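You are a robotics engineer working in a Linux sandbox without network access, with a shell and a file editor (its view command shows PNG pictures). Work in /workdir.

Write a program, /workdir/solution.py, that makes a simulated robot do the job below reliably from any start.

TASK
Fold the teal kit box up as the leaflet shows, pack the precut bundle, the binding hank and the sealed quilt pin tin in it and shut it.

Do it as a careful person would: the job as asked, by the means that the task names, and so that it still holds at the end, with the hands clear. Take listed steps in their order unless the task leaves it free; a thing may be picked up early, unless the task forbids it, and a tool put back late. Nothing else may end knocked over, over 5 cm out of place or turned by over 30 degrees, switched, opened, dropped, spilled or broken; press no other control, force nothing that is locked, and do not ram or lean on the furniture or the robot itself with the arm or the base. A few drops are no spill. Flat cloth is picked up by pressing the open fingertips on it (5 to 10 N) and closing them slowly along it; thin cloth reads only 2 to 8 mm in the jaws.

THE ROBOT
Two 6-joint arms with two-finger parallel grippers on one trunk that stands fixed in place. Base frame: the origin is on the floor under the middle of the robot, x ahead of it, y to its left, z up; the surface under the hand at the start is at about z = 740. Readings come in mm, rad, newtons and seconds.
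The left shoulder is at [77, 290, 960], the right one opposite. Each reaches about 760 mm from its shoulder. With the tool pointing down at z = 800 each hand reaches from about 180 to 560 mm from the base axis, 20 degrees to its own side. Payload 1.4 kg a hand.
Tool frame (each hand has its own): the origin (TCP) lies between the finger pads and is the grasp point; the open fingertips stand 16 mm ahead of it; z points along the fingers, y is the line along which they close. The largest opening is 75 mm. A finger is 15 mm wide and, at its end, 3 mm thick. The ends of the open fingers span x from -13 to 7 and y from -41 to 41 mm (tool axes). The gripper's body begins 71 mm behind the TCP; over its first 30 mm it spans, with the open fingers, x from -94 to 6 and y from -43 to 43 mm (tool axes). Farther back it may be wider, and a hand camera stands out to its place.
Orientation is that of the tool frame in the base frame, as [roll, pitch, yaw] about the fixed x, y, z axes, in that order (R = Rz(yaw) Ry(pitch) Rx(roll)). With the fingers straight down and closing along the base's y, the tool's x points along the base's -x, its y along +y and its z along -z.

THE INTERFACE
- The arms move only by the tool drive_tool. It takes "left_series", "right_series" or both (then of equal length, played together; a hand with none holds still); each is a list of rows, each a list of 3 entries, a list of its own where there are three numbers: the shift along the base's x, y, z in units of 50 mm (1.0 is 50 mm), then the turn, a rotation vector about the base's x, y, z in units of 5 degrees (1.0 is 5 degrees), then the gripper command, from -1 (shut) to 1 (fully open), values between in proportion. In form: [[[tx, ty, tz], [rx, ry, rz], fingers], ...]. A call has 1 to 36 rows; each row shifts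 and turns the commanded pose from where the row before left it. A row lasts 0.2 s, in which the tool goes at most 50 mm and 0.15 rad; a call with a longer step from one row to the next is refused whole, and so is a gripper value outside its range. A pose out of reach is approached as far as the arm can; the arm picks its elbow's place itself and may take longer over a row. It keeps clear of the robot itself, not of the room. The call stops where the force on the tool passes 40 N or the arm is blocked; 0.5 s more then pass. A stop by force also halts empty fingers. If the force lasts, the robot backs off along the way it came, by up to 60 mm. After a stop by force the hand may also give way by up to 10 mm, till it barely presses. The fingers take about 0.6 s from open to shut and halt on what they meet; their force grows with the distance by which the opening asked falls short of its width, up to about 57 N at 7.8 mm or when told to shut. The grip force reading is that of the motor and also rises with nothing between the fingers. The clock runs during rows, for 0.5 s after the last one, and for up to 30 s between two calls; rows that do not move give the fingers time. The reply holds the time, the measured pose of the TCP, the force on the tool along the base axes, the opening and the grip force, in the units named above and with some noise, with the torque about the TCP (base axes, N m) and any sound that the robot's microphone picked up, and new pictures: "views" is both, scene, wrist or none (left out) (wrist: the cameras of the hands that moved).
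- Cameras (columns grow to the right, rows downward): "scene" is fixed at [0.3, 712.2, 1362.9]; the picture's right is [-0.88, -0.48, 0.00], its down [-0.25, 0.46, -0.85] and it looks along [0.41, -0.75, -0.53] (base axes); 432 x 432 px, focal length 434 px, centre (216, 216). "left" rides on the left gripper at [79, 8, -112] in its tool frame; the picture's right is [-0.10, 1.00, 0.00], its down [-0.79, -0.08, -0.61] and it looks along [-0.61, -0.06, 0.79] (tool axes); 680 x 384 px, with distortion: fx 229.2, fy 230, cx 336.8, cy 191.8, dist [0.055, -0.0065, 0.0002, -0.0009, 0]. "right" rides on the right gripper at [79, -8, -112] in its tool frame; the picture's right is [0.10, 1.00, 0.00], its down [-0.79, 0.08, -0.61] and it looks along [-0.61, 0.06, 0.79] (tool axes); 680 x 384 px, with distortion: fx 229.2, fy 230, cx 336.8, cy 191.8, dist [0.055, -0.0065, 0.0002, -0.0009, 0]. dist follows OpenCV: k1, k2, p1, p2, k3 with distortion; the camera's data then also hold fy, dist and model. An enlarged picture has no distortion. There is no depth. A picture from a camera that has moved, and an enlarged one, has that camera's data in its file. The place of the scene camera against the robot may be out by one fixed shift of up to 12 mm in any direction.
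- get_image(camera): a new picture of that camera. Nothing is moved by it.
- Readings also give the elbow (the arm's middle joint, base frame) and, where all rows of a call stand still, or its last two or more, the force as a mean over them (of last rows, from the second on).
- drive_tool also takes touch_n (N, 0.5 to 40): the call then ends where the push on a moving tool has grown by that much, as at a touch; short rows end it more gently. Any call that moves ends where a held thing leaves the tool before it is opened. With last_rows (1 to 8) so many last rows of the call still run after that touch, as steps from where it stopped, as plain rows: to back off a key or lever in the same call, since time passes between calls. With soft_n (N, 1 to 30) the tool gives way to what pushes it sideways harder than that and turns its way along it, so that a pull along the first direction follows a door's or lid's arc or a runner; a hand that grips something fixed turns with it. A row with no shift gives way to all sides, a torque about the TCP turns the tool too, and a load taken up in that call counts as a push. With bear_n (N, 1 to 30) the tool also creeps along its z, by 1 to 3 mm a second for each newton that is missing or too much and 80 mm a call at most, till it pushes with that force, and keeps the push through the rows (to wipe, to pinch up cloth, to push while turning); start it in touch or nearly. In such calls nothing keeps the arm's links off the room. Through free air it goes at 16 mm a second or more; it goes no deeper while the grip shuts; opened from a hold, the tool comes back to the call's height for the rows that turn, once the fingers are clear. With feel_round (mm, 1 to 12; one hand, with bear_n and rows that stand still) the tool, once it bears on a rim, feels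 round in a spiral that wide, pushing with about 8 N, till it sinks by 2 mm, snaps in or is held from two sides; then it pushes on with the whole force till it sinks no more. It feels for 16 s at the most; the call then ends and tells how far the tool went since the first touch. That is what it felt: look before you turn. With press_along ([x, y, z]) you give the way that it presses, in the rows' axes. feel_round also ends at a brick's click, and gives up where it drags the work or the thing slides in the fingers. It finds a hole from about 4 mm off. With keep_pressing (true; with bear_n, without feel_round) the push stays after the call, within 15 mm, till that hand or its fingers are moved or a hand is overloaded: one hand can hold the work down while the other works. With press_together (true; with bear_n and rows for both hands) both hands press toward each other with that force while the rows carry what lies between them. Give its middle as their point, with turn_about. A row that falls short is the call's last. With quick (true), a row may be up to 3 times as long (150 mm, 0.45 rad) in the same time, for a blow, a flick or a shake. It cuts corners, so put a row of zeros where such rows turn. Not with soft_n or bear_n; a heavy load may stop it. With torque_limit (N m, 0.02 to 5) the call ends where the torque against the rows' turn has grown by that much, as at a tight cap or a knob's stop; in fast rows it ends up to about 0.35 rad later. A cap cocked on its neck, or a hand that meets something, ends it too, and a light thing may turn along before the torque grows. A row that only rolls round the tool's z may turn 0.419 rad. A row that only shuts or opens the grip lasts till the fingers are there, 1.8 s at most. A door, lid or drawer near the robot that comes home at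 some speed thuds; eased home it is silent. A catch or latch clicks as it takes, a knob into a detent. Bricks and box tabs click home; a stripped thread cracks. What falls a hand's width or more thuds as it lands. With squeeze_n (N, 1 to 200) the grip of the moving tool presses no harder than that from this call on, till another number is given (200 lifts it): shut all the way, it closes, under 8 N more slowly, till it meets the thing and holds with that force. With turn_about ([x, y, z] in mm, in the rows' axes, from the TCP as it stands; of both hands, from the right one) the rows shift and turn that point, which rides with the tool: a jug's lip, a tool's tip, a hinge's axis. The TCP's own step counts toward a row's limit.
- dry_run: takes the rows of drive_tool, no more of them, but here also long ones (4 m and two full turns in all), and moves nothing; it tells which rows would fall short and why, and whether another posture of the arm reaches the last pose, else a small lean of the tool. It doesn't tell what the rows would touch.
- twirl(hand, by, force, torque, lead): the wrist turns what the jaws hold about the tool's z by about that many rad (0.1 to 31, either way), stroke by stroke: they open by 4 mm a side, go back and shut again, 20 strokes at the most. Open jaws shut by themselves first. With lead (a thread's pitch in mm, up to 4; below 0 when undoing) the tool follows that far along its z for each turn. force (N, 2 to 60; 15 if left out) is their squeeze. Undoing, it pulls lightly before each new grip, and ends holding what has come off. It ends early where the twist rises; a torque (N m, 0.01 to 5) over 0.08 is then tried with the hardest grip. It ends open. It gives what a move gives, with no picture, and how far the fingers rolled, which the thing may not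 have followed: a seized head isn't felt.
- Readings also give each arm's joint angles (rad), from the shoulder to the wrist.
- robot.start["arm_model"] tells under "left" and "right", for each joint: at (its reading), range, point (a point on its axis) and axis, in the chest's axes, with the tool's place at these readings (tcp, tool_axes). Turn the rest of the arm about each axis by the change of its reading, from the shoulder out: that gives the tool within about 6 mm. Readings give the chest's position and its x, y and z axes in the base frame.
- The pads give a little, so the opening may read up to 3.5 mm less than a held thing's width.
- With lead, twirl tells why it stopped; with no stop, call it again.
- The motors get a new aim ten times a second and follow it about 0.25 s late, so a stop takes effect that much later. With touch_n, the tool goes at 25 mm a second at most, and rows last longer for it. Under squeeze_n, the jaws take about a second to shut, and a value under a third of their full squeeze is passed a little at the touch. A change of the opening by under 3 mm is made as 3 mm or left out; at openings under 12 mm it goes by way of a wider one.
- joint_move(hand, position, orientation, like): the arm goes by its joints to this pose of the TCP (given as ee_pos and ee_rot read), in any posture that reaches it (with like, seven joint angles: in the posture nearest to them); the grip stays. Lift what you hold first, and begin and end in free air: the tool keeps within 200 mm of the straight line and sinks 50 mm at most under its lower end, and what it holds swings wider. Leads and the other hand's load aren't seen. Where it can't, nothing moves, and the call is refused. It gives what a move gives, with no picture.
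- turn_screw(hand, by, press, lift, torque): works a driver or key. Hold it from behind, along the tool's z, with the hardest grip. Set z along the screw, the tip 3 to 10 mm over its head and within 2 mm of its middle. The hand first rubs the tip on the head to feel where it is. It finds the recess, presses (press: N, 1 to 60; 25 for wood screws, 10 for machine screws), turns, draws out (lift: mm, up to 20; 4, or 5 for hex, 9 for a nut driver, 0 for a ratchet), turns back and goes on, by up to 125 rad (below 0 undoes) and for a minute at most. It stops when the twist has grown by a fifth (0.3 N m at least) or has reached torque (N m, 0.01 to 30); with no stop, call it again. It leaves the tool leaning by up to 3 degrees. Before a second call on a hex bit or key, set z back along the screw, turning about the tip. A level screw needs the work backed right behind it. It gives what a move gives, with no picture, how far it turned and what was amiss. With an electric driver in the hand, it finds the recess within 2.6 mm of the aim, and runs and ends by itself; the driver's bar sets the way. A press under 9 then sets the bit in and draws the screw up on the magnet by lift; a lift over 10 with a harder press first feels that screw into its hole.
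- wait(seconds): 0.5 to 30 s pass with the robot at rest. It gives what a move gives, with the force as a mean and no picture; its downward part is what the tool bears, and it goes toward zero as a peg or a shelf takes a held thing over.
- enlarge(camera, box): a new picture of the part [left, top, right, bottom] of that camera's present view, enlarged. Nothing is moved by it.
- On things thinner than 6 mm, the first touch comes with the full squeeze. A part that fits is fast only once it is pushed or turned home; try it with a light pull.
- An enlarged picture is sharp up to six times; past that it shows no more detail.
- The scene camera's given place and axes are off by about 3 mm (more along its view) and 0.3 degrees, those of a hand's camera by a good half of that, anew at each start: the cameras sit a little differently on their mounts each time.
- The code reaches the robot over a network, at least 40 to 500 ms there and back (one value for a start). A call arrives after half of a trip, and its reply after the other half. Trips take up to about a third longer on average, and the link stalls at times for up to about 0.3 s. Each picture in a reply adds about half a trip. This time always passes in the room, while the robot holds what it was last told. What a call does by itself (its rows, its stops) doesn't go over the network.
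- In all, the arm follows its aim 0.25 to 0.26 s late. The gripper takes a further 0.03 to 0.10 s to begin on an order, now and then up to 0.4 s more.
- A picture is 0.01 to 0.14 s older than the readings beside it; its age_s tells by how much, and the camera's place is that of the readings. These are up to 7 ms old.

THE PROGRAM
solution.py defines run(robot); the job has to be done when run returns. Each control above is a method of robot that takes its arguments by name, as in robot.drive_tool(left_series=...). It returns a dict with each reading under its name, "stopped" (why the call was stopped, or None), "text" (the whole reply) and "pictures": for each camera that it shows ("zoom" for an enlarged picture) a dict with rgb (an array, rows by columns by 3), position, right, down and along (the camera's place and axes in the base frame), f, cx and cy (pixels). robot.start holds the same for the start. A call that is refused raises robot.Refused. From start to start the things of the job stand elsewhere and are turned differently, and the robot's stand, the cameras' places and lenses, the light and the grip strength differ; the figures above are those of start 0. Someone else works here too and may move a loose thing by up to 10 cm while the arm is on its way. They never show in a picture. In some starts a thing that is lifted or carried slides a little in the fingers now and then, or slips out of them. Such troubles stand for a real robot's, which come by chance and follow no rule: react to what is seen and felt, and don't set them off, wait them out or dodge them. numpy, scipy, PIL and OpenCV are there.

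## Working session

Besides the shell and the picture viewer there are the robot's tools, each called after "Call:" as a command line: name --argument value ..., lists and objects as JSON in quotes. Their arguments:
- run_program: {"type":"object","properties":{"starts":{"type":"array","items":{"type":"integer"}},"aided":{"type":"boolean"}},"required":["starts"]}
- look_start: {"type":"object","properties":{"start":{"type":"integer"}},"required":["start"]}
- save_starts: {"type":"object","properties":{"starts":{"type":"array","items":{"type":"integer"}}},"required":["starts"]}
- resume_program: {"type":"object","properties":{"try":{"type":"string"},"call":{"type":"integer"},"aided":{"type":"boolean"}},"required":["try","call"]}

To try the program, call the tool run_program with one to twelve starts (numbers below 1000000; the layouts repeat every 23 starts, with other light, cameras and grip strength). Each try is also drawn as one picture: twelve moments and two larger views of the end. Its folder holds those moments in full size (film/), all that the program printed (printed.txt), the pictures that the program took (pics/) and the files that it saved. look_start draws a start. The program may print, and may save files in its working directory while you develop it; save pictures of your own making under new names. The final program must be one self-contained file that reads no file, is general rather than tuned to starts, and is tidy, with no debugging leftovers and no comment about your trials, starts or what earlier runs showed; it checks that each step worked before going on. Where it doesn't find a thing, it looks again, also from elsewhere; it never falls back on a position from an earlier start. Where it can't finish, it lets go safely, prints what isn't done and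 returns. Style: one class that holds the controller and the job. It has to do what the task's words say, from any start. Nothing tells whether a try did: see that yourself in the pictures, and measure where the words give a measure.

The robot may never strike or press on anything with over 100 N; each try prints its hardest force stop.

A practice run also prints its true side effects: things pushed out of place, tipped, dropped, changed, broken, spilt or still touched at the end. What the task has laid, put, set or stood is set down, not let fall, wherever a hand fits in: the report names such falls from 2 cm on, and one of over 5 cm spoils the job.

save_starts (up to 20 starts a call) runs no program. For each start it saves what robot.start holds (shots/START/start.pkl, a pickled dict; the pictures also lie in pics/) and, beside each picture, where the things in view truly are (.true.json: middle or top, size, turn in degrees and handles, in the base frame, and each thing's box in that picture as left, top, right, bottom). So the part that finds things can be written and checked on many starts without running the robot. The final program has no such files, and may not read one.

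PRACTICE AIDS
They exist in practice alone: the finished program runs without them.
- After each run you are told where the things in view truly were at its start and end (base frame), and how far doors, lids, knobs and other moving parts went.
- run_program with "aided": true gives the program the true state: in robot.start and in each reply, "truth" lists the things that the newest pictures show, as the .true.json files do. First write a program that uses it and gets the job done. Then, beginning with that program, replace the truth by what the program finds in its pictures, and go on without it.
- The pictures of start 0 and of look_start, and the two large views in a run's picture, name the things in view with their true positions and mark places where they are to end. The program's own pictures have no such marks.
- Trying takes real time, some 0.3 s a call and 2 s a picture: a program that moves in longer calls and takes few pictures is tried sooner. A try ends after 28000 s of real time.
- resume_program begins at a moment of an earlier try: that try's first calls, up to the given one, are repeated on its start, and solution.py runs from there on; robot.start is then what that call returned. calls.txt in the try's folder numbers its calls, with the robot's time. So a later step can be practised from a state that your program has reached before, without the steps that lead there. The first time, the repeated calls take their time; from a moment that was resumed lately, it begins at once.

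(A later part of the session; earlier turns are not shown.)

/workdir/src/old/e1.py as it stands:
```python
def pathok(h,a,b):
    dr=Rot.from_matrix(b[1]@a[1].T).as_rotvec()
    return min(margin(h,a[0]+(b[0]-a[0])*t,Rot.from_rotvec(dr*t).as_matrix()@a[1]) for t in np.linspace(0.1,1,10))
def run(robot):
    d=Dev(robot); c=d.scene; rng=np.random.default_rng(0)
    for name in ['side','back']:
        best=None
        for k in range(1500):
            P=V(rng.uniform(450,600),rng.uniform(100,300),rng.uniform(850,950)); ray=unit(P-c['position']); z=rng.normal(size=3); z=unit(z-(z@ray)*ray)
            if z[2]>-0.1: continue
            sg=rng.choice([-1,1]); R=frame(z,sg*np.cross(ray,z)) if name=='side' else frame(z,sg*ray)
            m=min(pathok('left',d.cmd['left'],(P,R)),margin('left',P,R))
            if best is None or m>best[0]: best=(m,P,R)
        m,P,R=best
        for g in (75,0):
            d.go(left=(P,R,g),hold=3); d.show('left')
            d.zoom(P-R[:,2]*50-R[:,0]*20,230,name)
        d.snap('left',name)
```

```bash
cd /workdir && cat src/a_head.py src/b_arm.py
```

```text
"""Folds the teal kit box, packs the bundle, the hank and the tin in it and shuts it.

Lengths are in mm and forces in N. The box frame lies on the table under the middle of the base panel,
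with x along the width of the box (to the right, seen from its front) and y toward the lid.
"""
from collections import namedtuple

import cv2
import numpy as np
from scipy.optimize import least_squares
from scipy.spatial.transform import Rotation

TABLE = 740.0
UP = np.array([0.0, 0.0, 1.0])
SIDE = {'left': 1, 'right': -1}
OTHER = {'left': 'right', 'right': 'left'}
TIP = np.array([0.0, 0.0, 16.0])
DOWN = np.diag([-1.0, 1.0, -1.0])
LIMITS = np.array([[-2.583, 3.019], [-1.535, 2.059], [0.65, 3.054], [-1.535, 1.535], [0.035, 3.106], [-2.059, 2.059]])
JOINT_STIFFNESS = np.array([80, 80, 80, 10, 10, 10]) * 1000.0
JOINT_LAG = np.array([0.009, 0.023, 0.015, 0.010, 0.015, 0.013])
BACKLASH = np.array([0.003, 0.001, 0.0, 0.0, 0.002, 0.002])
BIAS_DOUBT = np.repeat([0.06, 12, 0.012, 1.5, 0.003], [6, 3, 1, 3, 3])  # joint zeros, shift, scale, camera place and turn
MOST_WIND = 0.155  # rad between a joint and its command; with more the arm counts as blocked
CREASE_STIFFNESS = 0.025  # N mm per degree and per mm of crease

Aim = namedtuple('Aim', 'tip axes gap force')
Panel = namedtuple('Panel', 'parent hinge axis outline')
View = namedtuple('View', 'camera rgb teal hidden place axes focal centre')


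class Setback(Exception):
    """A step did not go as planned."""


def vec(*values):
    return np.array(values, float)


def unit(v):
    return np.asarray(v, float) / np.linalg.norm(v)


def turn(axis, angle):
    """Rotation matrices about x (0), y (1) or z (2); the angle may be an array."""
    c, s = np.cos(angle), np.sin(angle)
    i, j = (axis + 1) % 3, (axis + 2) % 3
    out = np.zeros(np.shape(angle) + (3, 3))
    out[..., axis, axis] = 1
    out[..., i, i] = out[..., j, j] = c
    out[..., j, i], out[..., i, j] = s, -s
    return out


def spin(rotation_vector):
    return Rotation.from_rotvec(rotation_vector).as_matrix()


def twist(axes, reference):
    """The rotation vector that takes reference to axes."""
    return Rotation.from_matrix(axes @ np.swapaxes(reference, -1, -2)).as_rotvec()


def wrap(degrees, period=360):
    return (degrees + period / 2) % period - period / 2


def leaning(heading, lean, roll=0):
    """Tool axes: the fingers point toward heading, lean degrees off plumb; at roll 0 the camera trails."""
    return turn(2, np.radians(heading)) @ turn(1, -np.radians(lean)) @ turn(2, np.radians(roll)) @ DOWN


def die_cut():
    """The panels of the blank, each with its crease and its outline (anticlockwise) as it lies flat."""
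    def both(half):
        return np.array(half + [(-x, y) for x, y in half[::-1]])

    def flipped(outline, sx, sy=1):
        return (np.array(outline) * (sx, sy))[::sx * sy]

    ear = [(95, 61.8), (145.3, 61.8), (149.3, 66.2), (149.3, 99), (124.3, 112.7), (95, 114.7)]
    wing = [(87, 119.5), (97.5, 121.7), (107.5, 129), (120.5, 145), (135.7, 167.5), (135.7, 207), (87, 224)]
    outer = [(98.2, -59), (104, -60.3), (156.4, -60.3), (156.4, 60.3), (104, 60.3), (98.2, 59)]
    top = [(156.4, -56), (163.1, -56), (163.1, 56), (156.4, 56)]
    inner = [(163.1, -56), (219, -53.3), (219, 53.3), (163.1, 56)]
    panels = {
        'base': Panel(None, None, None, both([(98.2, -59), (98.2, 59)])),
        'front': Panel('base', (0, -59), (-1, 0),
                       both([(4, -107.3), (8.6, -110.6), (10.5, -116.5), (95.5, -116.5), (95.5, -59)])),
        'back': Panel('base', (0, 59), (1, 0), both([(95.3, 59), (95.3, 117.2)])),
        'lid': Panel('back', (0, 117.2), (1, 0), both([(87.3, 117.2), (87.3, 231.7)])),
        'tuck': Panel('lid', (0, 231.7), (1, 0),
                      both([(82.5, 231.7), (82.5, 261), (80.8, 269.4), (76, 276.6), (69, 281.3), (60.5, 283)]))}
    for side, sx in (('left', -1), ('right', 1)):
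        for name, parent, x, outline, sy in (
                ('front ear', 'front', 95, ear, -1), ('back ear', 'back', 95, ear, 1), ('wing', 'lid', 87, wing, 1),
                ('outer', 'base', 98.2, outer, 1), ('top', f'{side} outer', 156.4, top, 1),
                ('inner', f'{side} top', 163.1, inner, 1)):
            panels[f'{side} {name}'] = Panel(parent, (sx * x, 0), (0, -sx), flipped(outline, sx, sy))
    return panels


def rim_points(step=5):
    """Points along the outline of every panel: the panel's number, x, y and the outward normal."""
    rows = []
    for number, panel in enumerate(PANELS.values()):
        for a, b in zip(panel.outline, np.roll(panel.outline, -1, 0)):
            count, way = max(1, round(np.linalg.norm(b - a) / step)), unit(b - a)
            rows += [(number, *(a + (b - a) * (i + 0.5) / count), way[1], -way[0]) for i in range(count)]
    return np.array(rows)


def project(view, points):
    """Pixels and depths of points."""
    local = (points - view.place) @ view.axes
    return view.centre + view.focal * local[..., :2] / np.maximum(local[..., 2:], 1), local[..., 2]


def sample(image, pixels, outside=0):
    pixels = np.clip(pixels, -9, 9000).astype(np.float32).reshape(len(pixels), -1, 2)
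    return cv2.remap(image, pixels, None, cv2.INTER_LINEAR, borderValue=outside).squeeze()


def nudged(view, change):
    """A view whose camera is shifted and then turned about its own place."""
    return view._replace(place=view.place + change[:3], axes=spin(change[3:]) @ view.axes)


PANELS = die_cut()
RIM = rim_points()


class KitBoxPacker:
    def __init__(self, robot):
        self.robot = robot
        self.reading = robot.start
        self.lead = {hand: np.zeros(6) for hand in SIDE}
        self.command = {hand: self.joints(hand) for hand in SIDE}
        self.target = {hand: self.joints(hand) for hand in SIDE}
        self.gap = {hand: self.reading[hand + '_gripper_width'] for hand in SIDE}
        self.force = {hand: np.zeros(3) for hand in SIDE}
        self.lag = {hand: np.array([-JOINT_LAG, JOINT_LAG]) for hand in SIDE}
        self.bias = {hand: np.zeros(len(BIAS_DOUBT)) for hand in SIDE}
        self.mounts = {hand: self.mount(hand) for hand in SIDE}
        self.box = None
        self.fold = {name: 0.0 for name in PANELS if name != 'base'}
        self.random = np.random.default_rng(0)

    # ---------------------------------------------------------------- kinematics

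    @staticmethod
    def chain(hand, q):
        """Joint places, joint axes, TCP and tool axes of the nominal arm; q may be a stack."""
        s = SIDE[hand]
        q = np.moveaxis(np.asarray(q), -1, 0)
        frame = turn(2, -s * q[0])
        place = vec(60, 300 * s, 960) + 0 * frame[..., 0]
        places, axes = [place], [-s * frame[..., 2]]
        for link, axis, sign, angle in (((20, 0, 0), 1, 1, q[1] - np.pi / 2), ((264, 0, 0), 1, 1, q[2] - np.pi / 2),
                                        ((60, 0, -245), 1, 1, q[3]), ((0, 0, -74), 0, s, q[4] - np.pi / 2),
                                        ((0, 0, 0), 2, s, q[5])):
            place = place + frame @ link
            places.append(place)
            axes.append(sign * frame[..., axis])
            frame = frame @ turn(axis, sign * angle)
        return np.stack(places, -2), np.stack(axes, -2), place + frame @ (-44.1, 0, -166.3), frame @ DOWN

    def forward(self, hand, q, bias=None):
        """Where the fingertips truly are at these joint readings, and the tool axes."""
        bias = self.bias[hand] if bias is None else bias
        _, _, tcp, axes = self.chain(hand, q + bias[:6])
        return tcp + bias[6:9] + bias[9] * (tcp - (400, 0, 800)) + axes @ TIP, axes

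    def inverse(self, hand, tip, axes):
        """The joint readings for a fingertip pose, or None where the arm does not reach it."""
        s, bias = SIDE[hand], self.bias[hand]
        tcp = tip - axes @ TIP - bias[6:9]
        wrist = tcp - bias[9] * (tcp - (400, 0, 800)) - axes @ (44.1, 0, 166.3) - (60, 300 * s, 960)
        heading = np.arctan2(wrist[1], wrist[0])
        m = turn(2, -heading) @ axes @ DOWN
        pitch = np.arctan2(m[0, 2], m[2, 2])
        out, up = np.hypot(*wrist[:2]) - 20 + 74 * np.sin(pitch), wrist[2] + 74 * np.cos(pitch)
        upper, fore = 264, np.hypot(60, 245)
        bend = (out ** 2 + up ** 2 - upper ** 2 - fore ** 2) / (2 * upper * fore)
        if abs(bend) > 0.995:
            return None
        bend = np.arccos(bend)
        shoulder = np.pi / 2 - np.arctan2(up, out) - np.arctan2(fore * np.sin(bend), upper + fore * np.cos(bend))
        elbow = np.pi / 2 + bend - np.arctan2(245, 60)
        q = vec(-s * heading, shoulder, elbow, pitch - shoulder - elbow + np.pi,
                np.pi / 2 - s * np.arcsin(np.clip(m[1, 2], -1, 1)), s * np.arctan2(m[1, 0], m[1, 1])) - bias[:6]
        return q if self.joint_room(q) > 0.03 else None

    @staticmethod
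    def joint_room(q):
        return -1 if q is None else min((q - LIMITS[:, 0]).min(), (LIMITS[:, 1] - q).min())

    def reach(self, hand, aim):
        q = self.inverse(hand, aim.tip, aim.axes)
        if q is None:
            raise Setback(f'the {hand} hand does not reach {aim.tip.round()}')
        return q

    def jacobian(self, hand, q):
        places, axes, tcp, tool = self.chain(hand, q + self.bias[hand][:6])
        return np.cross(axes, tcp + tool @ TIP - places)

    def compliance(self, hand):
        """How far the fingertips give way, in mm per N."""
        jacobian = self.jacobian(hand, self.target[hand])
        return jacobian.T @ (jacobian / JOINT_STIFFNESS[:, None])

    def joints(self, hand):
        return np.delete(np.array(self.reading[hand + '_joint angles'], float), 2) - BACKLASH * np.sign(self.lead[hand])

    def tip(self, hand):
        return self.forward(hand, self.joints(hand))[0]

    def aimed(self, hand, shift=0.0, **changes):
        """The present aim of a hand, shifted or otherwise changed."""
        tip, axes = self.forward(hand, self.target[hand])
        return Aim(tip + shift, axes, self.gap[hand], self.force[hand])._replace(**changes)

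    # ---------------------------------------------------------------- motion

    def call(self, tool, **arguments):
        reply = getattr(self.robot, tool)(**arguments)
        if 'left_joint angles' in reply:
            self.reading = reply
        return reply

    def motor_aims(self, hand, path, free):
        """Joint commands for a path of (joints, gap, force), leading by the joints' friction and by the force."""
        def loaded(q, force):
            wind = self.jacobian(hand, q) @ force / JOINT_STIFFNESS
            return q + wind / max(1, (np.abs(wind) / (MOST_WIND - JOINT_LAG)).max())

        start = self.joints(hand) if free else loaded(self.target[hand], self.force[hand])
        wanted = np.array([start] + [loaded(q, force) for q, _, force in path])
        commands, heading = wanted[1:].copy(), np.zeros(6, int)
        if free:
            self.lead[hand] = np.clip(self.command[hand] - start, *self.lag[hand])
        for j in range(6):
            way = np.sign(np.diff(wanted[:, j]))
            cuts = [0] + [i for i in range(1, len(way)) if way[i] != way[i - 1]] + [len(way)]
            for a, b in zip(cuts, cuts[1:]):
                run = wanted[b, j] - wanted[a, j]
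                if abs(run) > (0.0015 if j < 3 else 0.003):
                    heading[j] = np.sign(run)
                    self.lead[hand][j] = self.lag[hand][int(run > 0), j]
                commands[a:b, j] += self.lead[hand][j]
        return np.clip(commands, LIMITS[:, 0] + 0.005, LIMITS[:, 1] - 0.005), heading

    def play(self, paths, free=False, **options):
        """Drives paths of (joints, gap, force) of equal length; free moves also teach the joints' friction."""
        plans = {hand: self.motor_aims(hand, path, free) for hand, path in paths.items()}
        rows, states = {hand: [] for hand in paths}, {hand: [] for hand in paths}
        now = {hand: self.command[hand] for hand in paths}
        for i in range(len(next(iter(paths.values())))):
            ends = {hand: self.chain(hand, np.array([now[hand], plans[hand][0][i]]))[2:] for hand in paths}
            parts = 1 + int(max(max(np.linalg.norm(p[1] - p[0]) / 45, np.linalg.norm(twist(r[1], r[0])) / 0.135)
                                for p, r in ends.values()))
            for hand, path in paths.items():
                steps = np.linspace(now[hand], plans[hand][0][i], parts + 1)
                _, _, tcp, axes = self.chain(hand, steps)
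                for k in range(parts):
                    rows[hand].append([((tcp[k + 1] - tcp[k]) / 50).tolist(),
                                       (np.degrees(twist(axes[k + 1], axes[k])) / 5).tolist(),
                                       float(np.clip(path[i][1] / 37.5 - 1, -1, 1))])
                    states[hand].append((steps[k + 1], *path[i]))
                now[hand] = steps[-1]
        count = len(next(iter(rows.values())))
        for a in range(0, count, 36):
            reply = self.call('drive_tool', **{f'{hand}_series': rows[hand][a:a + 36] for hand in rows}, **options)
            for hand in rows:
                self.command[hand], self.target[hand], self.gap[hand], self.force[hand] = states[hand][:a + 36][-1]
            if reply['stopped'] or 'out of reach' in reply['text']:
                self.resume_after_stop(rows)
                raise Setback(f'a move was cut short ({reply["stopped"] or "out of reach"})')
        if free:
            for hand, (_, heading) in plans.items():
                trail = self.command[hand] - self.joints(hand)
                for j in np.flatnonzero(heading):
                    lag = self.lag[hand][(heading[j] + 1) // 2]
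                    lag[j] += 0.5 * np.clip(trail[j] - lag[j], -0.012, 0.012)

    def resume_after_stop(self, hands):
        for hand in hands:
            self.force[hand], self.lead[hand] = np.zeros(3), np.zeros(6)
            self.command[hand], self.target[hand] = self.joints(hand), self.joints(hand)

    def move(self, speed=80, free=False, **ways):
        """Straight moves through the aims given for either hand or both; other arguments go to drive_tool."""
        options = {key: ways.pop(key) for key in list(ways) if key not in SIDE}
        ways = {hand: [self.aimed(hand)] + (way if isinstance(way, list) else [way]) for hand, way in ways.items()}
        paths = {hand: [] for hand in ways}
        for k in range(len(next(iter(ways.values()))) - 1):
            legs = {hand: (way[k], way[k + 1], twist(way[k + 1].axes, way[k].axes)) for hand, way in ways.items()}
            count = 1 + int(max(max(np.linalg.norm(b.tip - a.tip) / (0.2 * speed), np.linalg.norm(swing) / 0.1,
                                    np.linalg.norm(b.force - a.force) / 4) for a, b, swing in legs.values()))
            for hand, (a, b, swing) in legs.items():
                for t in np.arange(1, count + 1) / count:
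                    q = self.reach(hand, a._replace(tip=a.tip + t * (b.tip - a.tip), axes=spin(t * swing) @ a.axes))
                    paths[hand].append((q, a.gap + t * (b.gap - a.gap), a.force + t * (b.force - a.force)))
        self.play(paths, free, **options)

    def settle(self, hand, within=1.2):
        """Takes out what is left of the lag of a hand that is in free air."""
        for _ in range(2):
            if np.linalg.norm(self.tip(hand) - self.aimed(hand).tip) > within:
                self.move(free=True, **{hand: self.aimed(hand)})

    def push_along(self, hand, stations, most=8.0, speed=50, within=2.5):
        """Follows aims that each carry an expected force, and adds force along it where the hand falls behind."""
        extra = 0.0
        for leg in [stations[k:k + 2] for k in range(0, len(stations), 2)] + [stations[-1:]] * 3:
            self.move(speed, **{hand: [aim._replace(force=aim.force + extra * unit(aim.force)) for aim in leg]})
            way = unit(leg[-1].force)
            short = (leg[-1].tip - self.tip(hand)) @ way
            if leg[-1] is stations[-1] and abs(short) < within:
                break
            extra = np.clip(extra + short / (way @ self.compliance(hand) @ way), -0.9 * np.linalg.norm(leg[-1].force), most)
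        return short

    # ---------------------------------------------------------------- the box and the room

    def box_frame(self, box=None):
        x, y, yaw = self.box if box is None else box
        return vec(x, y, TABLE), turn(2, np.radians(yaw))

    def panel_frames(self, folds=None):
        """For each panel the rotation and shift that take its flat outline to its place in the box frame."""
        angles, frames = self.fold | (folds or {}), {'base': (np.eye(3), np.zeros(3))}
        for name, panel in list(PANELS.items())[1:]:
            about = int(panel.axis[0] == 0)
            swing, hinge = turn(about, panel.axis[about] * np.radians(angles[name])), vec(*panel.hinge, 1.5)
            axes, shift = frames[panel.parent]
            frames[name] = axes @ swing, axes @ (hinge - swing @ hinge) + shift
        return frames

    def on_panel(self, name, point, folds=None):
        """A point of the flat blank, and the inner face's normal there, in the box frame."""
        axes, shift = self.panel_frames(folds)[name]
        return axes @ point + shift, axes[:, 2]

    def aim(self, point, axes, gap=0.0, force=(0, 0, 0)):
        """An aim given in the box frame."""
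        origin, frame = self.box_frame()
        return Aim(origin + frame @ point, frame @ axes, gap, frame @ np.array(force, float))

    def in_box(self, point):
        origin, frame = self.box_frame()
        return (point - origin) @ frame

    def spheres(self, hand, q, gap):
        """Spheres that cover a hand and its arm, for a stack of joint readings: centres and radii."""
        cover = [(x, y, -91, 22) for x in (-82, -48, -15) for y in (-25, 0, 25)]
        cover += [(-44, 0, -125, 32), (-44, 0, -160, 32), (-44, 0, -195, 34), (79, 0, -128, 23)]
        cover += [(x, 0, -135, 14) for x in (0, 25, 50)]
        for x, z, radius in ((0, -4, 5), (-4, -15, 9), (-2, -30, 8), (-20, -28, 8), (-2, -46, 10), (-22, -46, 12),
                             (-42, -46, 8), (-3, -63, 12), (-30, -64, 12), (-58, -62, 10), (-78, -66, 8), (-96, -70, 8)):
            cover += [(x, s * (gap / 2 + radius / 2), z, radius) for s in (1, -1)]
        cover = np.array(cover, float)
        tip, axes = self.forward(hand, q)
        places = self.chain(hand, q + self.bias[hand][:6])[0]
        along = np.linspace(0, 1, 7)[:, None]
        links = [places[:, i, None] * (1 - along) + places[:, i + 1, None] * along for i in (1, 2, 3)]
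        return (np.concatenate([tip[:, None] + cover[:, :3] @ np.swapaxes(axes, 1, 2)] + links, 1),
                np.r_[cover[:, 3], np.repeat([44, 38, 35], 7)])

    def clearances(self, hand, q, gap):
        """For a stack of joint readings, the room to the box, to the furniture and to the other arm."""
        centres, radii = self.spheres(hand, q, gap)
        x, y, z = np.moveaxis(centres, -1, 0)
        stand = np.maximum(690 - x, z - 1100)
        pole = np.hypot(x, y) - 90
        platform = np.maximum(x - 170, z - 900)
        furniture = np.minimum.reduce([z - TABLE - 18, stand, pole, np.where(radii == 44, 99, platform)])
        card = np.full(x.shape, 200.0)
        if self.box is not None:
            local = self.in_box(centres)
            for name, (axes, shift) in self.panel_frames().items():
                outline = PANELS[name].outline
                flat = (local - shift) @ axes
                beyond = np.maximum(np.maximum(vec(*outline.min(0), 0) - flat, flat - vec(*outline.max(0), 3)), 0)
                card = np.minimum(card, np.linalg.norm(beyond, axis=-1))
        other, sizes = self.spheres(OTHER[hand], self.target[OTHER[hand]][None], self.gap[OTHER[hand]])
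        squares = (centres ** 2).sum(-1)[..., None] + (other[0] ** 2).sum(-1) - 2 * centres @ other[0].T
        arm = (np.sqrt(np.maximum(squares, 0)) - sizes).min(-1) - 22
        return np.stack([(room - radii).min(1) for room in (card, furniture, arm)], 1)

    def route(self, hand, goal, gap):
        """The shortest of several joint paths to the goal that keeps clear of everything."""
        start = self.target[hand]
        lever = vec(450, 450, 350, 260, 200, 130)
        ends = self.clearances(hand, np.array([start, goal]), gap) - 2

        def sampled(corners, step):
            return np.concatenate([np.linspace(a, b, 2 + int(np.linalg.norm((b - a) * lever) / step))[1:]
                                   for a, b in zip(corners, corners[1:])])

        def is_clear(corners):
            for step in (70, 14):
                q = sampled(corners, step)
                needs = [end + 0.1 * np.linalg.norm((q - at) * lever, axis=1)[:, None] for end, at in zip(ends, (start, goal))]
                if (self.clearances(hand, q, gap) < np.minimum(np.minimum(*needs), 14)).any():
                    return False
            return True

        def lifted(q):
            tip, axes = self.forward(hand, q)
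            for back, up in ((0, 40), (50, 0), (30, 70), (90, 30), (50, 130)):
                raised = self.inverse(hand, tip - back * axes[:, 2] + up * UP, axes)
                if raised is not None:
                    yield [raised]

        if is_clear([start, goal]):
            return sampled([start, goal], 42)
        exits, entries, middles = [[], *lifted(start)], [[], *lifted(goal)], [[]]
        for _ in range(4):
            options = [[start] + a + m + b + [goal] for a in exits for m in middles for b in entries]
            options.sort(key=lambda corners: np.linalg.norm(np.diff(corners, axis=0) * lever, axis=1).sum())
            for corners in options[:150]:
                if is_clear(corners):
                    return sampled(corners, 42)
            places = self.random.uniform((260, 80, 850), (460, 380, 1020), (8, 3)) * (1, SIDE[hand], 1)
            middles = [self.inverse(hand, place, self.natural(hand, place, self.random.uniform(10, 50))) for place in places]
            middles = [[q] for q in middles if q is not None]
        raise Setback(f'no clear way for the {hand} hand')

    def travel(self, hand, aim):
        """Goes to an aim in free air round whatever is in the way."""
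        path = self.route(hand, self.reach(hand, aim), max(aim.gap, self.gap[hand]))
        self.play({hand: [(q, aim.gap, np.zeros(3)) for q in [*path, path[-1], path[-1]]]}, free=True)

    @staticmethod
    def natural(hand, point, lean, roll=0):
        """Tool axes that point away from the hand's own shoulder."""
        return leaning(np.degrees(np.arctan2(point[1] - 300 * SIDE[hand], point[0] - 60)), lean, roll)

    def park(self, hand):
        """Takes a hand to its own side, from where its camera overlooks the table."""
        self.travel(hand, Aim(vec(330, 300 * SIDE[hand], 920), leaning(-50 * SIDE[hand], 0), 0.0, np.zeros(3)))

    def withdraw(self, hand, shift, **changes):
        """Lets the force go and moves off by a shift in the box frame."""
        here = self.tip(hand) - self.aimed(hand).tip
        slack = dict(force=np.zeros(3), **changes)
        self.move(**{hand: [self.aimed(hand, here, **slack), self.aimed(hand, here + self.box_frame()[1] @ shift, **slack)]})
```

```bash
cd /workdir && cat src/c_see.py src/d_fold.py
```

```text
    # ---------------------------------------------------------------- seeing the card

    def mount(self, hand):
        """The place and axes of a hand's camera from its fingertips, as the robot gives them."""
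        picture = (self.robot.start.get('pictures') or {}).get(hand) or self.call('get_image', camera=hand)['pictures'][hand]
        tool = Rotation.from_euler('xyz', self.reading[hand + '_ee_rot']).as_matrix()
        axes = np.column_stack([picture[key] for key in ('right', 'down', 'along')])
        return (np.array(picture['position']) - self.reading[hand + '_ee_pos']) @ tool - TIP, tool.T @ axes

    def camera_pose(self, hand, q, bias=None):
        bias = self.bias[hand] if bias is None else bias
        tip, tool = self.forward(hand, q, bias)
        return tip + tool @ (self.mounts[hand][0] + bias[10:13]), tool @ spin(bias[13:]) @ self.mounts[hand][1]

    def see(self, *cameras):
        views = []
        for camera in cameras:
            for _ in range(4):
                before = [self.joints(hand) for hand in SIDE if hand == camera]
                picture = self.call('get_image', camera=camera)['pictures'][camera]
                if not before or np.abs(self.joints(camera) - before[0]).max() < 0.0025:
                    break
                self.call('wait', seconds=0.5)
            views.append(self.view(camera, picture))
        return views

    def view(self, camera, picture):
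        """A picture without distortion, with how teal each pixel is and which ones the arms hide."""
        rgb, focal, centre = picture['rgb'], picture['f'], vec(picture['cx'], picture['cy']) - 0.5
        hidden = np.zeros(rgb.shape[:2], np.uint8)
        if picture.get('dist') is not None:
            ideal = np.array([[focal, 0, centre[0]], [0, focal, centre[1]], [0, 0, 1]])
            lens = ideal + np.diag([0, picture['fy'] - focal, 0])
            rgb, inside = (cv2.undistort(image, lens, np.array(picture['dist'], float), None, ideal) for image in (rgb, hidden + 9))
            hidden = cv2.dilate((inside < 9).astype(np.uint8), np.ones((5, 5)))
        if camera in SIDE:
            place, axes = self.camera_pose(camera, self.joints(camera))
        else:
            place, axes = np.array(picture['position']), np.column_stack([picture[key] for key in ('right', 'down', 'along')])
        red, green, blue = np.moveaxis(cv2.GaussianBlur(rgb.astype(np.float32), (0, 0), 0.6), -1, 0)
        teal = (np.minimum(green, 1.15 * blue) - red) / (green + 25)
        view, arms = View(camera, rgb, teal, hidden, place, axes, focal, centre), np.zeros_like(hidden)
        for hand in SIDE:
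            centres, radii = self.spheres(hand, self.joints(hand)[None], self.reading[hand + '_gripper_width'])
            for pixel, depth, radius in zip(*project(view, centres[0]), radii + (8 if hand == camera else 14)):
                if depth > 1.3 * radius and np.abs(pixel).max() < 3000:
                    cv2.circle(arms, tuple(pixel.astype(int).tolist()), int(focal * radius / depth), 1, -1)
        hidden[(arms > 0) & (teal < 0.2)] = 1
        return view

    def placed_panels(self, box, folds):
        """Rotations and shifts, stacked, that take the flat panels to their places in the base frame."""
        origin, frame = self.box_frame(box)
        axes, shifts = map(np.array, zip(*self.panel_frames(folds).values()))
        return frame @ axes, origin + shifts @ frame.T

    @staticmethod
    def faces_seen(view, axes, shifts):
        """For each panel the height in the flat blank of the face that is turned to the camera."""
        return 3.0 * (np.einsum('ij,ij->i', view.place - shifts, axes[..., 2]) > 1.5)

    def silhouette(self, view, axes, shifts, scale=1):
        mask = np.zeros([size // scale for size in view.teal.shape], np.uint8)
        for panel, turned, shift, face in zip(PANELS.values(), axes, shifts, self.faces_seen(view, axes, shifts)):
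            corners = panel.outline @ turned[:, :2].T + shift + face * turned[:, 2]
            depth = (corners - view.place) @ view.axes[:, 2] - 15
            if depth.min() < 0:
                cut = [[a] * bool(da > 0) + [a + (b - a) * da / (da - db)] * bool(da * db < 0)
                       for a, b, da, db in zip(corners, np.roll(corners, -1, 0), depth, np.roll(depth, -1) + 1e-9)]
                corners = np.array(sum(cut, []))
            if len(corners):
                pixels = (project(view, corners)[0] + 0.5) / scale - 0.5
                cv2.fillPoly(mask, [np.round(pixels * 8).astype(np.int32)], 1, shift=3)
        return mask

    def match_rim(self, view, axes, shifts, span):
        """Finds the teal's edge within span pixels of the model's silhouette.

        Gives the panel and flat point of each match, its pixel and the edge's normal there.
        """
        panel = RIM[:, 0].astype(int)
        flat = np.column_stack([RIM[:, 1:3], self.faces_seen(view, axes, shifts)[panel]])
        steps = flat, flat + RIM[:, [4, 3, 3]] * (-1, 1, 0), flat + RIM[:, [3, 4, 4]] * (1, 1, 0)
        (pixel, depth), (ahead, _), (beyond, _) = (
            project(view, np.einsum('nij,nj->ni', axes[panel], points) + shifts[panel]) for points in steps)
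        normal = (ahead - pixel)[:, ::-1] * (1, -1)
        normal *= (np.sign(((beyond - pixel) * normal).sum(1)) / (np.linalg.norm(normal, axis=1) + 1e-9))[:, None]

        def across(image, offsets, outside=0):
            return sample(image, pixel[:, None] + normal[:, None] * offsets[:, None], outside)

        covered = across(self.silhouette(view, axes, shifts), vec(2, 3.5, 5)).any(1)
        offsets = np.arange(-span - 1, span + 1.1, 0.25)
        profile = across(view.teal, offsets, np.nan)
        drop = np.nan_to_num(profile[:, :-8] - profile[:, 8:]) * (across(view.hidden, offsets[4:-4], 1) == 0)
        best = np.argmax(drop * np.exp(-0.5 * (offsets[4:-4] / span) ** 2), 1)
        good = (depth > 30) & ~covered & (drop[np.arange(len(best)), best] > 0.11) & (across(view.hidden, vec(-2, 2), 1) == 0).all(1)
        return panel[good], flat[good], (pixel + normal * offsets[4:-4][best, None])[good], normal[good]

    def fit(self, views, doubts, box_doubt=(8, 8, 3), camera_doubt=2.5, spans=(12, 7, 4, 3)):
        """Fits the box's pose, the creases named in doubts and the cameras' poses to the teal's edges.

        Doubts are in mm and degrees. Gives the pose, the creases, the views as corrected and the misfits.
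        """
        camera_doubts = np.repeat([camera_doubt, camera_doubt / 300], 3)
        scale = np.concatenate([box_doubt, list(doubts.values())] + [camera_doubts] * len(views))
        first = 3 + len(doubts)

        def unpack(x):
            x = x * scale
            return (self.box + x[:3], {name: self.fold[name] + change for name, change in zip(doubts, x[3:])},
                    [nudged(view, change) for view, change in zip(views, x[first:].reshape(-1, 6))])

        def misfits(x):
            box, folds, cameras = unpack(x)
            axes, shifts = self.placed_panels(box, folds)
            return np.concatenate([
                ((project(view, np.einsum('nij,nj->ni', axes[panel], flat) + shifts[panel])[0] - pixel) * normal).sum(1)
                for view, (panel, flat, pixel, normal) in zip(cameras, matches)])

        x = np.zeros(len(scale))
        for span in spans:
            box, folds, cameras = unpack(x)
            matches = [self.match_rim(view, *self.placed_panels(box, folds), span) for view in cameras]
            here = misfits(x)
            slopes = np.column_stack([(misfits(x + 1e-3 * step) - here) / 1e-3 for step in np.eye(len(x))])
            change = np.zeros(len(x))
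            for width in span * vec(1, 0.5, 0.25, 0.17, 0.17):
                weighted = slopes.T / (1 + ((here + slopes @ change) / width) ** 2) / (0.5 * span) ** 2
                change = -np.linalg.solve(weighted @ slopes + np.eye(len(x)), weighted @ here + x)
            x = x + change
        spread = np.sqrt(np.diag(np.linalg.inv(weighted @ slopes + np.eye(len(x))))) * scale
        return *unpack(x), misfits(x), spread

    @staticmethod
    def evidence(view):
        """For each pixel: 1 where it shows the card, -1 where it does not and 0 where that is unknown."""
        return np.clip((view.teal - 0.17) / 0.06, -1, 1) * (view.hidden == 0)

    def search(self, views, doubts, box_doubt):
        """Tries out poses and creases, one at a time, for the silhouette that covers the teal best."""
        shrunk = [cv2.resize(self.evidence(view), None, fx=0.25, fy=0.25, interpolation=cv2.INTER_AREA) for view in views]
        start, scale = np.r_[self.box, [self.fold[name] for name in doubts]], np.r_[box_doubt, list(doubts.values())]

        def cover(x):
            placed = self.placed_panels(x[:3], dict(zip(doubts, x[3:])))
            return sum((self.silhouette(view, *placed, 4) * image).sum() for view, image in zip(views, shrunk)) \
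                - 2 * (((x - start) / scale) ** 2).sum()

        x = start
        for share in (3, 2, 1, 0.5):
            for step in np.diag(scale)[np.argsort(-np.r_[0, 0, 0, scale[3:]], kind='stable')]:
                x = max((x + t * step for t in np.linspace(-share, share, 13 if share > 1 else 7)), key=cover)
        self.box = x[:3]
        self.fold.update(zip(doubts, x[3:]))

    def find_blank(self, views):
        """Slides and turns the flat blank's shape over the teal as it lies on the table."""
        cell, half = 5, 60
        grid = np.stack(np.meshgrid(np.arange(-30, 1000, cell), np.arange(-650, 650, cell), TABLE + 3.0), -1)[:, :, 0]
        teal = 0
        for view in views:
            pixel, depth = project(view, grid)
            teal = teal + sample(self.evidence(view), pixel) * (depth > 30)
        found = []
        for yaw in range(-180, 180, 4):
            shape = np.zeros((2 * half + 1,) * 2, np.float32)
            for panel in PANELS.values():
                cv2.fillPoly(shape, [np.round(panel.outline @ turn(2, np.radians(yaw))[:2, :2].T / cell + half).astype(np.int32)], 1)
            _, score, _, (column, row) = cv2.minMaxLoc(cv2.matchTemplate(teal.astype(np.float32), shape, cv2.TM_CCORR))
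            found.append((score / shape.sum(), *grid[row + half, column + half, :2], yaw))
        if max(found)[0] < 0.3:
            raise Setback('the blank is not to be seen')
        self.box = np.array(max(found)[1:])

    def survey_poses(self, hand, count):
        """Postures of an arm, as unlike as may be, in which its camera sees the blank from near by."""
        middle, options = self.aim(vec(0, 50, 0), DOWN).tip, []
        for _ in range(4000):
            tip = self.random.uniform((280, -100, 815), (590, 240, 890)) * (1, SIDE[hand], 1)
            axes = turn(2, self.random.uniform(-1.3, 1.3)) @ self.natural(hand, tip, *self.random.uniform((0, -100), (58, 100)))
            sight = unit(middle - tip - axes @ self.mounts[hand][0])
            if sight @ axes @ self.mounts[hand][1] @ unit((0, -0.2, 1)) > 0.88 and sight[2] < -0.55:
                q = self.inverse(hand, tip, axes)
                if self.joint_room(q) > 0.12 and self.clearances(hand, q[None], 0).min() > 35:
                    options.append(q)
        poses = sorted(options, key=lambda q: self.camera_pose(hand, q)[1][2, 2])[:1]
        while 0 < len(poses) < count:
            poses.append(max(options, key=lambda q: min(np.linalg.norm((q - p) * (3, 3, 3, 1.5, 1.5, 1)) for p in poses)))
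        return poses[:1] + sorted(poses[1:], key=lambda q: q[5])

    def calibrate(self):
        """Learns how each arm's true pose differs from its readings, from pictures of the flat blank."""
        guess, sightings = self.box.copy(), {hand: [] for hand in SIDE}
        scale = np.r_[7, 7, 1, BIAS_DOUBT, BIAS_DOUBT]

        def misfits(x):
            origin, frame = self.box_frame(guess + x[:3] * scale[:3])
            rows = [np.zeros((0, 6))]
            for hand, bias in zip(SIDE, (x * scale)[3:].reshape(2, -1)):
                if sightings[hand]:
                    q, places, axes = map(np.array, zip(*sightings[hand]))
                    place, turned = self.camera_pose(hand, q, bias)
                    swing = twist(frame @ axes, turned)
                    rows.append(np.hstack([origin + places @ frame.T - place + np.cross(swing, 150 * turned[..., 2]), 200 * swing]))
            return np.concatenate(rows)

        x = np.zeros(len(scale))
        for hand in SIDE:
            for q in self.survey_poses(hand, 11):
                self.travel(hand, Aim(*self.forward(hand, q), 0.0, np.zeros(3)))
                views = self.see(hand)
                self.search(views, {}, (15, 15, 4))
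                _, _, (view,), errors, spread = self.fit(views, {}, (0.01,) * 3, 25, (20, 14, 10, 7, 4, 3, 3))
                if (np.abs(errors) < 1).sum() > max(90, 0.75 * len(errors)):
                    sightings[hand].append((self.joints(hand), self.in_box(view.place), self.box_frame()[1].T @ view.axes))
                    x = least_squares(lambda x: np.r_[misfits(x).ravel(), x], x, loss='soft_l1', f_scale=1.5, max_nfev=8).x
                    self.bias = dict(zip(SIDE, (x * scale)[3:].reshape(2, -1)))
                self.box = guess + x[:3] * scale[:3]
            self.park(hand)
        errors = np.linalg.norm(misfits(x), axis=1)
        self.log('calibrated', [len(s) for s in sightings.values()], np.sort(errors), self.box, self.bias)
        if min(map(len, sightings.values())) < 6 or np.percentile(errors, 80) > 5:
            raise Setback('the pictures of the blank do not agree')

    def look(self, *cameras, box=(6, 6, 2), doubts=None):
        """Brings the pose of the box and its creases up to date; doubts says how far off they may be."""
        views, doubts = self.see(*cameras), doubts or {}
        self.search(views, {name: doubt for name, doubt in doubts.items() if doubt > 4}, box)
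        self.box, folds, views, errors, spread = self.fit(views, doubts, box, 1.5, (8, 5, 3, 3))
        self.fold.update(folds)
        self.log('  seen', len(errors), (np.abs(errors) < 1).mean().round(2), spread[:3 + len(doubts)])
        return views

    # ---------------------------------------------------------------- handling the card

    def hold(self, hand, point, axes, gap=0.0, force=14.0):
        """Pins the blank to the table with the fingertips."""
        self.travel(hand, self.aim(vec(*point, 22), axes, gap))
        self.move(40, **{hand: [self.aim(vec(*point, 5), axes, gap), self.aim(vec(*point, 3), axes, gap, -force * UP)]})

    def drag(self, shift, swing, reach=95):
        """One stroke of both hands on the flat blank; it follows by about half of the fingers' way."""
        ways = {}
        for hand, s in SIDE.items():
            ways[hand] = []
            for t in np.linspace(0, 1, 4 + int(abs(swing) / 10)):
                arm = turn(2, np.radians((t - 0.5) * swing)) @ vec(0, s * reach, 0)
                tip = vec(*(self.box[:2] + (t - 0.2) * shift), TABLE + 3) + arm
                ways[hand].append(Aim(tip, self.natural(hand, tip, 28), 0.0, -7 * UP))
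        for hand, way in ways.items():
            self.travel(hand, way[0]._replace(tip=way[0].tip + 22 * UP, force=np.zeros(3)))
        self.move(50, **{hand: [self.aimed(hand, -20 * UP), way[0]] for hand, way in ways.items()})
        self.move(70, **{hand: [b._replace(force=b.force + 2.5 * unit(b.tip - a.tip)) for a, b in zip(way, way[1:])]
                         for hand, way in ways.items()})
        self.move(**{hand: [self.aimed(hand, self.tip(hand) - self.aimed(hand).tip + up * UP, force=np.zeros(3))
                            for up in (0, 45)] for hand in ways})

    def slide_blank(self, goal):
        for _ in range(16):
            shift, swing = goal[:2] - self.box[:2], wrap(goal[2] - self.box[2])
            way = np.linalg.norm(shift)
            if way < 12 and abs(swing) < 4:
                return
            shift, swing = shift * min(1, 50 / way), np.clip(swing, -32, 32)
            self.drag(shift * (1.25 + 4 / max(way, 8)), swing * (1.55 + 3 / max(abs(swing), 3)))
            self.box = self.box + (*shift, swing)
            self.look('left', 'right', box=(12, 12, 6))
        raise Setback('the blank does not slide into place')

    def crease_force(self, name, angle, lever):
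        """The force that holds a crease at an angle: card springs back by two fifths of its bend."""
        length = np.ptp(PANELS[name].outline @ PANELS[name].axis)
        return max(0.3, CREASE_STIFFNESS * length * min(angle - self.fold[name], 6.6 + 0.4 * angle) / lever)

    def lift_edge(self, hand, name, point, outward, folds, lean, squeeze):
        """Raises a flat flap by the friction of one finger pad on its edge, far enough to set its creases.

        lean is the tool's lean along that edge, as a direction times its tangent; the camera trails.
        """
        gap, outward, point = 40.0, vec(*outward, 0), vec(*point, 0)
        along = unit(vec(*lean, 0) - UP - 0.14 * outward)
        camera = unit(np.cross(outward, along))
        camera *= -np.sign(camera[:2] @ lean)
        axes = np.column_stack([camera, np.cross(along, camera), along])
        pad = axes[:, 1] * np.sign(axes[:, 1] @ outward) * gap / 2
        flat = {crease: 0.0 for crease in folds}
        edge = self.on_panel(name, point, flat)[0] * (1, 1, 0) - pad + 6 * abs(camera[2]) * UP
        self.travel(hand, self.aim(edge + 9 * outward + 30 * UP, axes, gap))
        self.look(hand)
        self.move(40, free=True, **{hand: self.aim(edge + 9 * outward + 8 * UP, axes, gap)})
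        self.move(30, **{hand: self.aim(edge + 8 * outward, axes, gap, -4 * UP)})
        self.show(hand, 'down')
        self.move(20, **{hand: self.aim(edge, axes, gap, -3 * UP - 6 * outward)})
        self.show(hand, 'in')
        edge = self.in_box(self.tip(hand))
        self.move(20, **{hand: self.aim(edge, axes, gap, -1.5 * UP - squeeze * outward)})
        self.show(hand, 'edge')
        root = next(iter(folds))
        crease = self.on_panel(root, vec(*PANELS[root].hinge, 1.5))[0]
        start, way = self.on_panel(name, point, flat)[0], []
        for t in np.linspace(0, 1, 8):
            place = self.on_panel(name, point, {key: t * angle for key, angle in folds.items()})[0]
            chord = (place - crease) @ outward * outward + (place[2] - crease[2]) * UP
            across = unit(chord @ outward * UP - chord[2] * outward)
            bend = self.crease_force(root, t * folds[root], np.linalg.norm(chord))
            way.append(self.aim(edge + place - start, axes, gap, bend * across - squeeze * unit(chord)))
        for k in (0, 3, 6):
            self.move(50, **{hand: way[k:k + 3]})
            self.call('get_image', camera=hand); self.show(hand); self.angles()
        self.withdraw(hand, 25 * outward + 15 * UP)

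    def swing(self, hand, name, stations, folds=None):
        """Aims that push a panel round from its outside: (angle, point of the flat blank, tool axes) each."""
        way = []
        for angle, point, axes in stations:
            place, normal = self.on_panel(name, vec(*point, -3), (folds or {}) | {name: angle})
            lever = abs(np.cross(vec(*point, 0) - vec(*PANELS[name].hinge, 0), vec(*PANELS[name].axis, 0))[2])
            way.append(self.aim(place, axes, 0.0, self.crease_force(name, angle, lever) * normal))
        return way

    # ---------------------------------------------------------------- the folds

    def fold_back_wall(self, angle=150):
        self.hold('right', (-60, -2), leaning(112, 58, 90), force=7)
        self.look()
        if self.fold['back'] < 8:
            self.lift_edge('left', 'tuck', (-40, 283), (0, 1), {'back': 33, 'lid': 27, 'tuck': 9}, (0.55, 0), 2.5)
            self.look('left')
        stations = []
        for a in np.linspace(self.fold['back'], angle, 10):
            point = np.interp(a, (60, 110), (-85, -74)), np.interp(a, (60, 110), (117, 109))
            axes = leaning(np.interp(a, (35, 90), (4, -35)), np.interp(a, (90, 150), (60, 38)), 90)
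            stations.append((a, point, axes))
        way = self.swing('left', 'back', stations)
        first = self.in_box(way[0].tip) * (1, 1, 0) + 4 * UP
        self.travel('left', self.aim(first + (-75, 8, 35), stations[0][2]))
        self.move(50, free=True, left=self.aim(first + (-25, 2, 4), stations[0][2]))
        self.settle('left')
        self.move(30, left=self.aim(first, stations[0][2], 0, (1, 0, 0)))
        self.note('under', 'left')
        self.push_along('left', way[1:4])
        self.note('part', 'left')
        self.push_along('left', way[4:])
        self.note('over', 'left')
        self.move(80, left=[aim._replace(force=np.zeros(3)) for aim in way[:2:-1]])
        self.withdraw('left', (-50, 30, 20))
        self.look('left')
```

```bash
cd /workdir && cat src/dev.py src/e1.py tmp/off.py
```

```text
import pickle, base64, time
from PIL import Image
np.set_printoptions(precision=1, suppress=True, linewidth=200)
TRUE={'front wall':'front','back wall':'back','lid':'lid','tuck flap':'tuck'}
for s_ in SIDE:
    for a_,b_ in (('front ear','front ear'),('back ear','back ear'),('outer wall','outer'),('wall top','top'),('inner wall','inner'),('lid wing','wing')): TRUE[f'{s_} {a_}']=f'{s_} {b_}'
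class Dev(KitBoxPacker):
    def __init__(s,robot):
        s.calls=0; s.n=0; s.T={}; s.tfold={}; s.tbox=None; s.scene_cam=None
        if STATE:
            s.robot=robot; s.reading=robot.start; s.__dict__.update(pickle.loads(base64.b64decode(STATE)))
        else:
            KitBoxPacker.__init__(s,robot); s.tfold=dict(s.fold); s.scene_cam={k:v for k,v in robot.start['pictures']['scene'].items() if k!='rgb'}
        s.take(robot.start)
    def log(s,*a): print(*a)
    def take(s,r):
        if r.get('truth') and r.get('pictures'): s.fresh={TRUE.get(t['name'].replace('teal kit box ','')) for t in r['truth']}|getattr(s,'fresh',set())
        elif not r.get('pictures'): s.fresh=set()
        for t in r.get('truth') or []:
            n=t['name'].replace('teal kit box ',''); s.T[n]=t
            if n in TRUE: s.tfold[TRUE[n]]=t['now']
            if n=='teal kit box': s.tbox=vec(*t['centre'][:2],t['yaw'])
    def call(s,tool,**a):
        r=KitBoxPacker.call(s,tool,**a); s.calls+=1; s.take(r)
        extra=[l for l in r['text'].split('\n') if l and not l.startswith(('left_','right_','left joints','right joints','chest','clock','truth','stops so far'))]
        if extra and tool=='drive_tool': print('  >>',extra)
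        for cam,p in (r.get('pictures') or {}).items():
            s.n+=1; Image.fromarray(p['rgb']).save(f'p{s.n:03d}_{cam}.png')
            pickle.dump({'pic':p,'cam':cam,'q':{h:s.joints(h) for h in SIDE},'reading':{k:v for k,v in s.reading.items() if k not in('pictures','truth')},'bias':dict(s.bias),'lead':{h:v.copy() for h,v in s.lead.items()},'mounts':s.mounts,'gap':dict(s.gap),'box':s.box,'fold':dict(s.fold),'tbox':s.tbox,'tfold':dict(s.tfold),'T':dict(s.T),'seen':[t['name'] for t in r.get('truth') or []]},open(f'p{s.n:03d}_{cam}.pkl','wb'))
        return r
    def mark(s,name):
        st={k:v for k,v in s.__dict__.items() if k not in('robot','reading')}
        open(f'state_{name}.txt','w').write(base64.b64encode(pickle.dumps(st)).decode()); print('MARK',name,s.calls,'t=%.0f'%s.reading['clock'])
    def show(s,h,tag=''):
        a=s.aimed(h); B=s.box_frame()[1]; print(f"{tag} {h[0]} p={s.in_box(s.tip(h))} err={(s.tip(h)-a.tip)@B} F={a.force@B} w={s.reading[h+'_gripper_width']}")
    def angles(s,tag=''):
        print(tag,s.tbox,s.T['teal kit box'].get('tilt'),' '.join(f"{abbr(n)}={v:.0f}{'' if n in s.fresh else '?'}" for n,v in s.tfold.items() if abs(v)>.5))
    def zoom(s,p=(0,20,50),size=380,tag=None):
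        c=s.scene_cam; d=s.aim(vec(*p),DOWN).tip-c['position']; u=216+c['f']*vec(d@c['right'],d@c['down'])/(d@c['along']); k=int(size/2*c['f']/np.linalg.norm(d)); u=np.clip(u,k,432-k).astype(int)
        s.call('enlarge',camera='scene',box=[int(u[0]-k),int(u[1]-k),int(u[0]+k),int(u[1]+k)])
        if tag: s.angles(tag)
class Aided(Dev):
    def look(s,*cams,**k):
        v=KitBoxPacker.look(s,*cams,**k); ds=k.get('doubts') or {}
        print('look',s.box,s.tbox is not None and s.box-s.tbox,' '.join(f"{abbr(n)}={s.fold[n]:.0f}/{s.tfold[n]:.0f}" for n in s.fold if n in ds or abs(s.fold[n]-s.tfold[n])>5))
        if CHEAT:
            for n in s.fold:
                if abs(s.fold[n]-s.tfold[n])>CHEAT and n in s.fresh: s.fold[n]=s.tfold[n]
        return v
    def note(s,tag,hand=None):
        if hand: s.show(hand,tag)
        if ZOOM: s.zoom(tag=tag)
def abbr(n): return ''.join(w[0] for w in n.split()) if ' ' in n else n
ZOOM=True; CHEAT=0
def run(robot):
    d=Aided(robot)
    d.slide_blank(vec(420,-20,-35)); d.park('left')
    d.hold('right', (-60, -10), leaning(100, 57, 90), force=7)
    d.mark('a')
    d.lift_edge('left', 'tuck', (-40, 283), (0, 1), {'back': 33, 'lid': 27, 'tuck': 9}, (0.5, 0), 2.0)
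    d.look('left',doubts={'back':6,'lid':6,'tuck':6}); d.mark('b')
import sys,glob,pickle,base64
src=''.join(open(f).read() for f in sorted(glob.glob('/workdir/src/[a-d]_*.py')))
exec(src)
np.set_printoptions(precision=1,suppress=True,linewidth=200)
class Fake:
    start=pickle.load(open('/workdir/shots/19/start.pkl','rb'))
def fresh(state=None):
    d=KitBoxPacker(Fake()); d.log=print
    if state: d.__dict__.update(pickle.loads(base64.b64decode(open(state).read())))
    return d
from PIL import Image
def load(d,f):
    D=pickle.load(open(f,'rb')); d.reading=D['reading']; d.__dict__.update({k:D[k] for k in ('bias','lead','mounts') if k in D and 'lead' in D}); return D,d.view('scene' if D['cam']=='zoom' else D['cam'],D['pic'])
def overlay(d,v,box,folds,k=1):
    im=cv2.resize(v.rgb,None,fx=k,fy=k); A,S=d.placed_panels(box,folds); h=cv2.resize(v.hidden,None,fx=k,fy=k)>0; im[h]=im[h]*.6+vec(60,0,60)
    for p,a,s,z in zip(PANELS.values(),A,S,d.faces_seen(v,A,S)):
        u,dep=project(v,p.outline@a[:,:2].T+s+z*a[:,2])
        if dep.min()>15: cv2.polylines(im,[np.round(((u+.5)*k-.5)*8).astype('i4')],True,(255,255,0),1,cv2.LINE_AA,3)
    for u in d.match_rim(v,A,S,3)[2]: cv2.circle(im,tuple(np.round((u+.5)*k-.5).astype(int).tolist()),1,(255,0,0),-1)
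    return im
def sheet(ims,cols=2,w=None):
    if w: ims=[cv2.resize(i,(w,i.shape[0]*w//i.shape[1]),interpolation=cv2.INTER_AREA) for i in ims]
    H=max(i.shape[0] for i in ims); ims=[np.pad(i,((0,H-i.shape[0]),(0,0),(0,0))) for i in ims]
    while len(ims)%cols: ims.append(ims[0]*0)
    Image.fromarray(np.vstack([np.hstack(ims[i:i+cols]) for i in range(0,len(ims),cols)])).save('/workdir/tmp/a.png')
```

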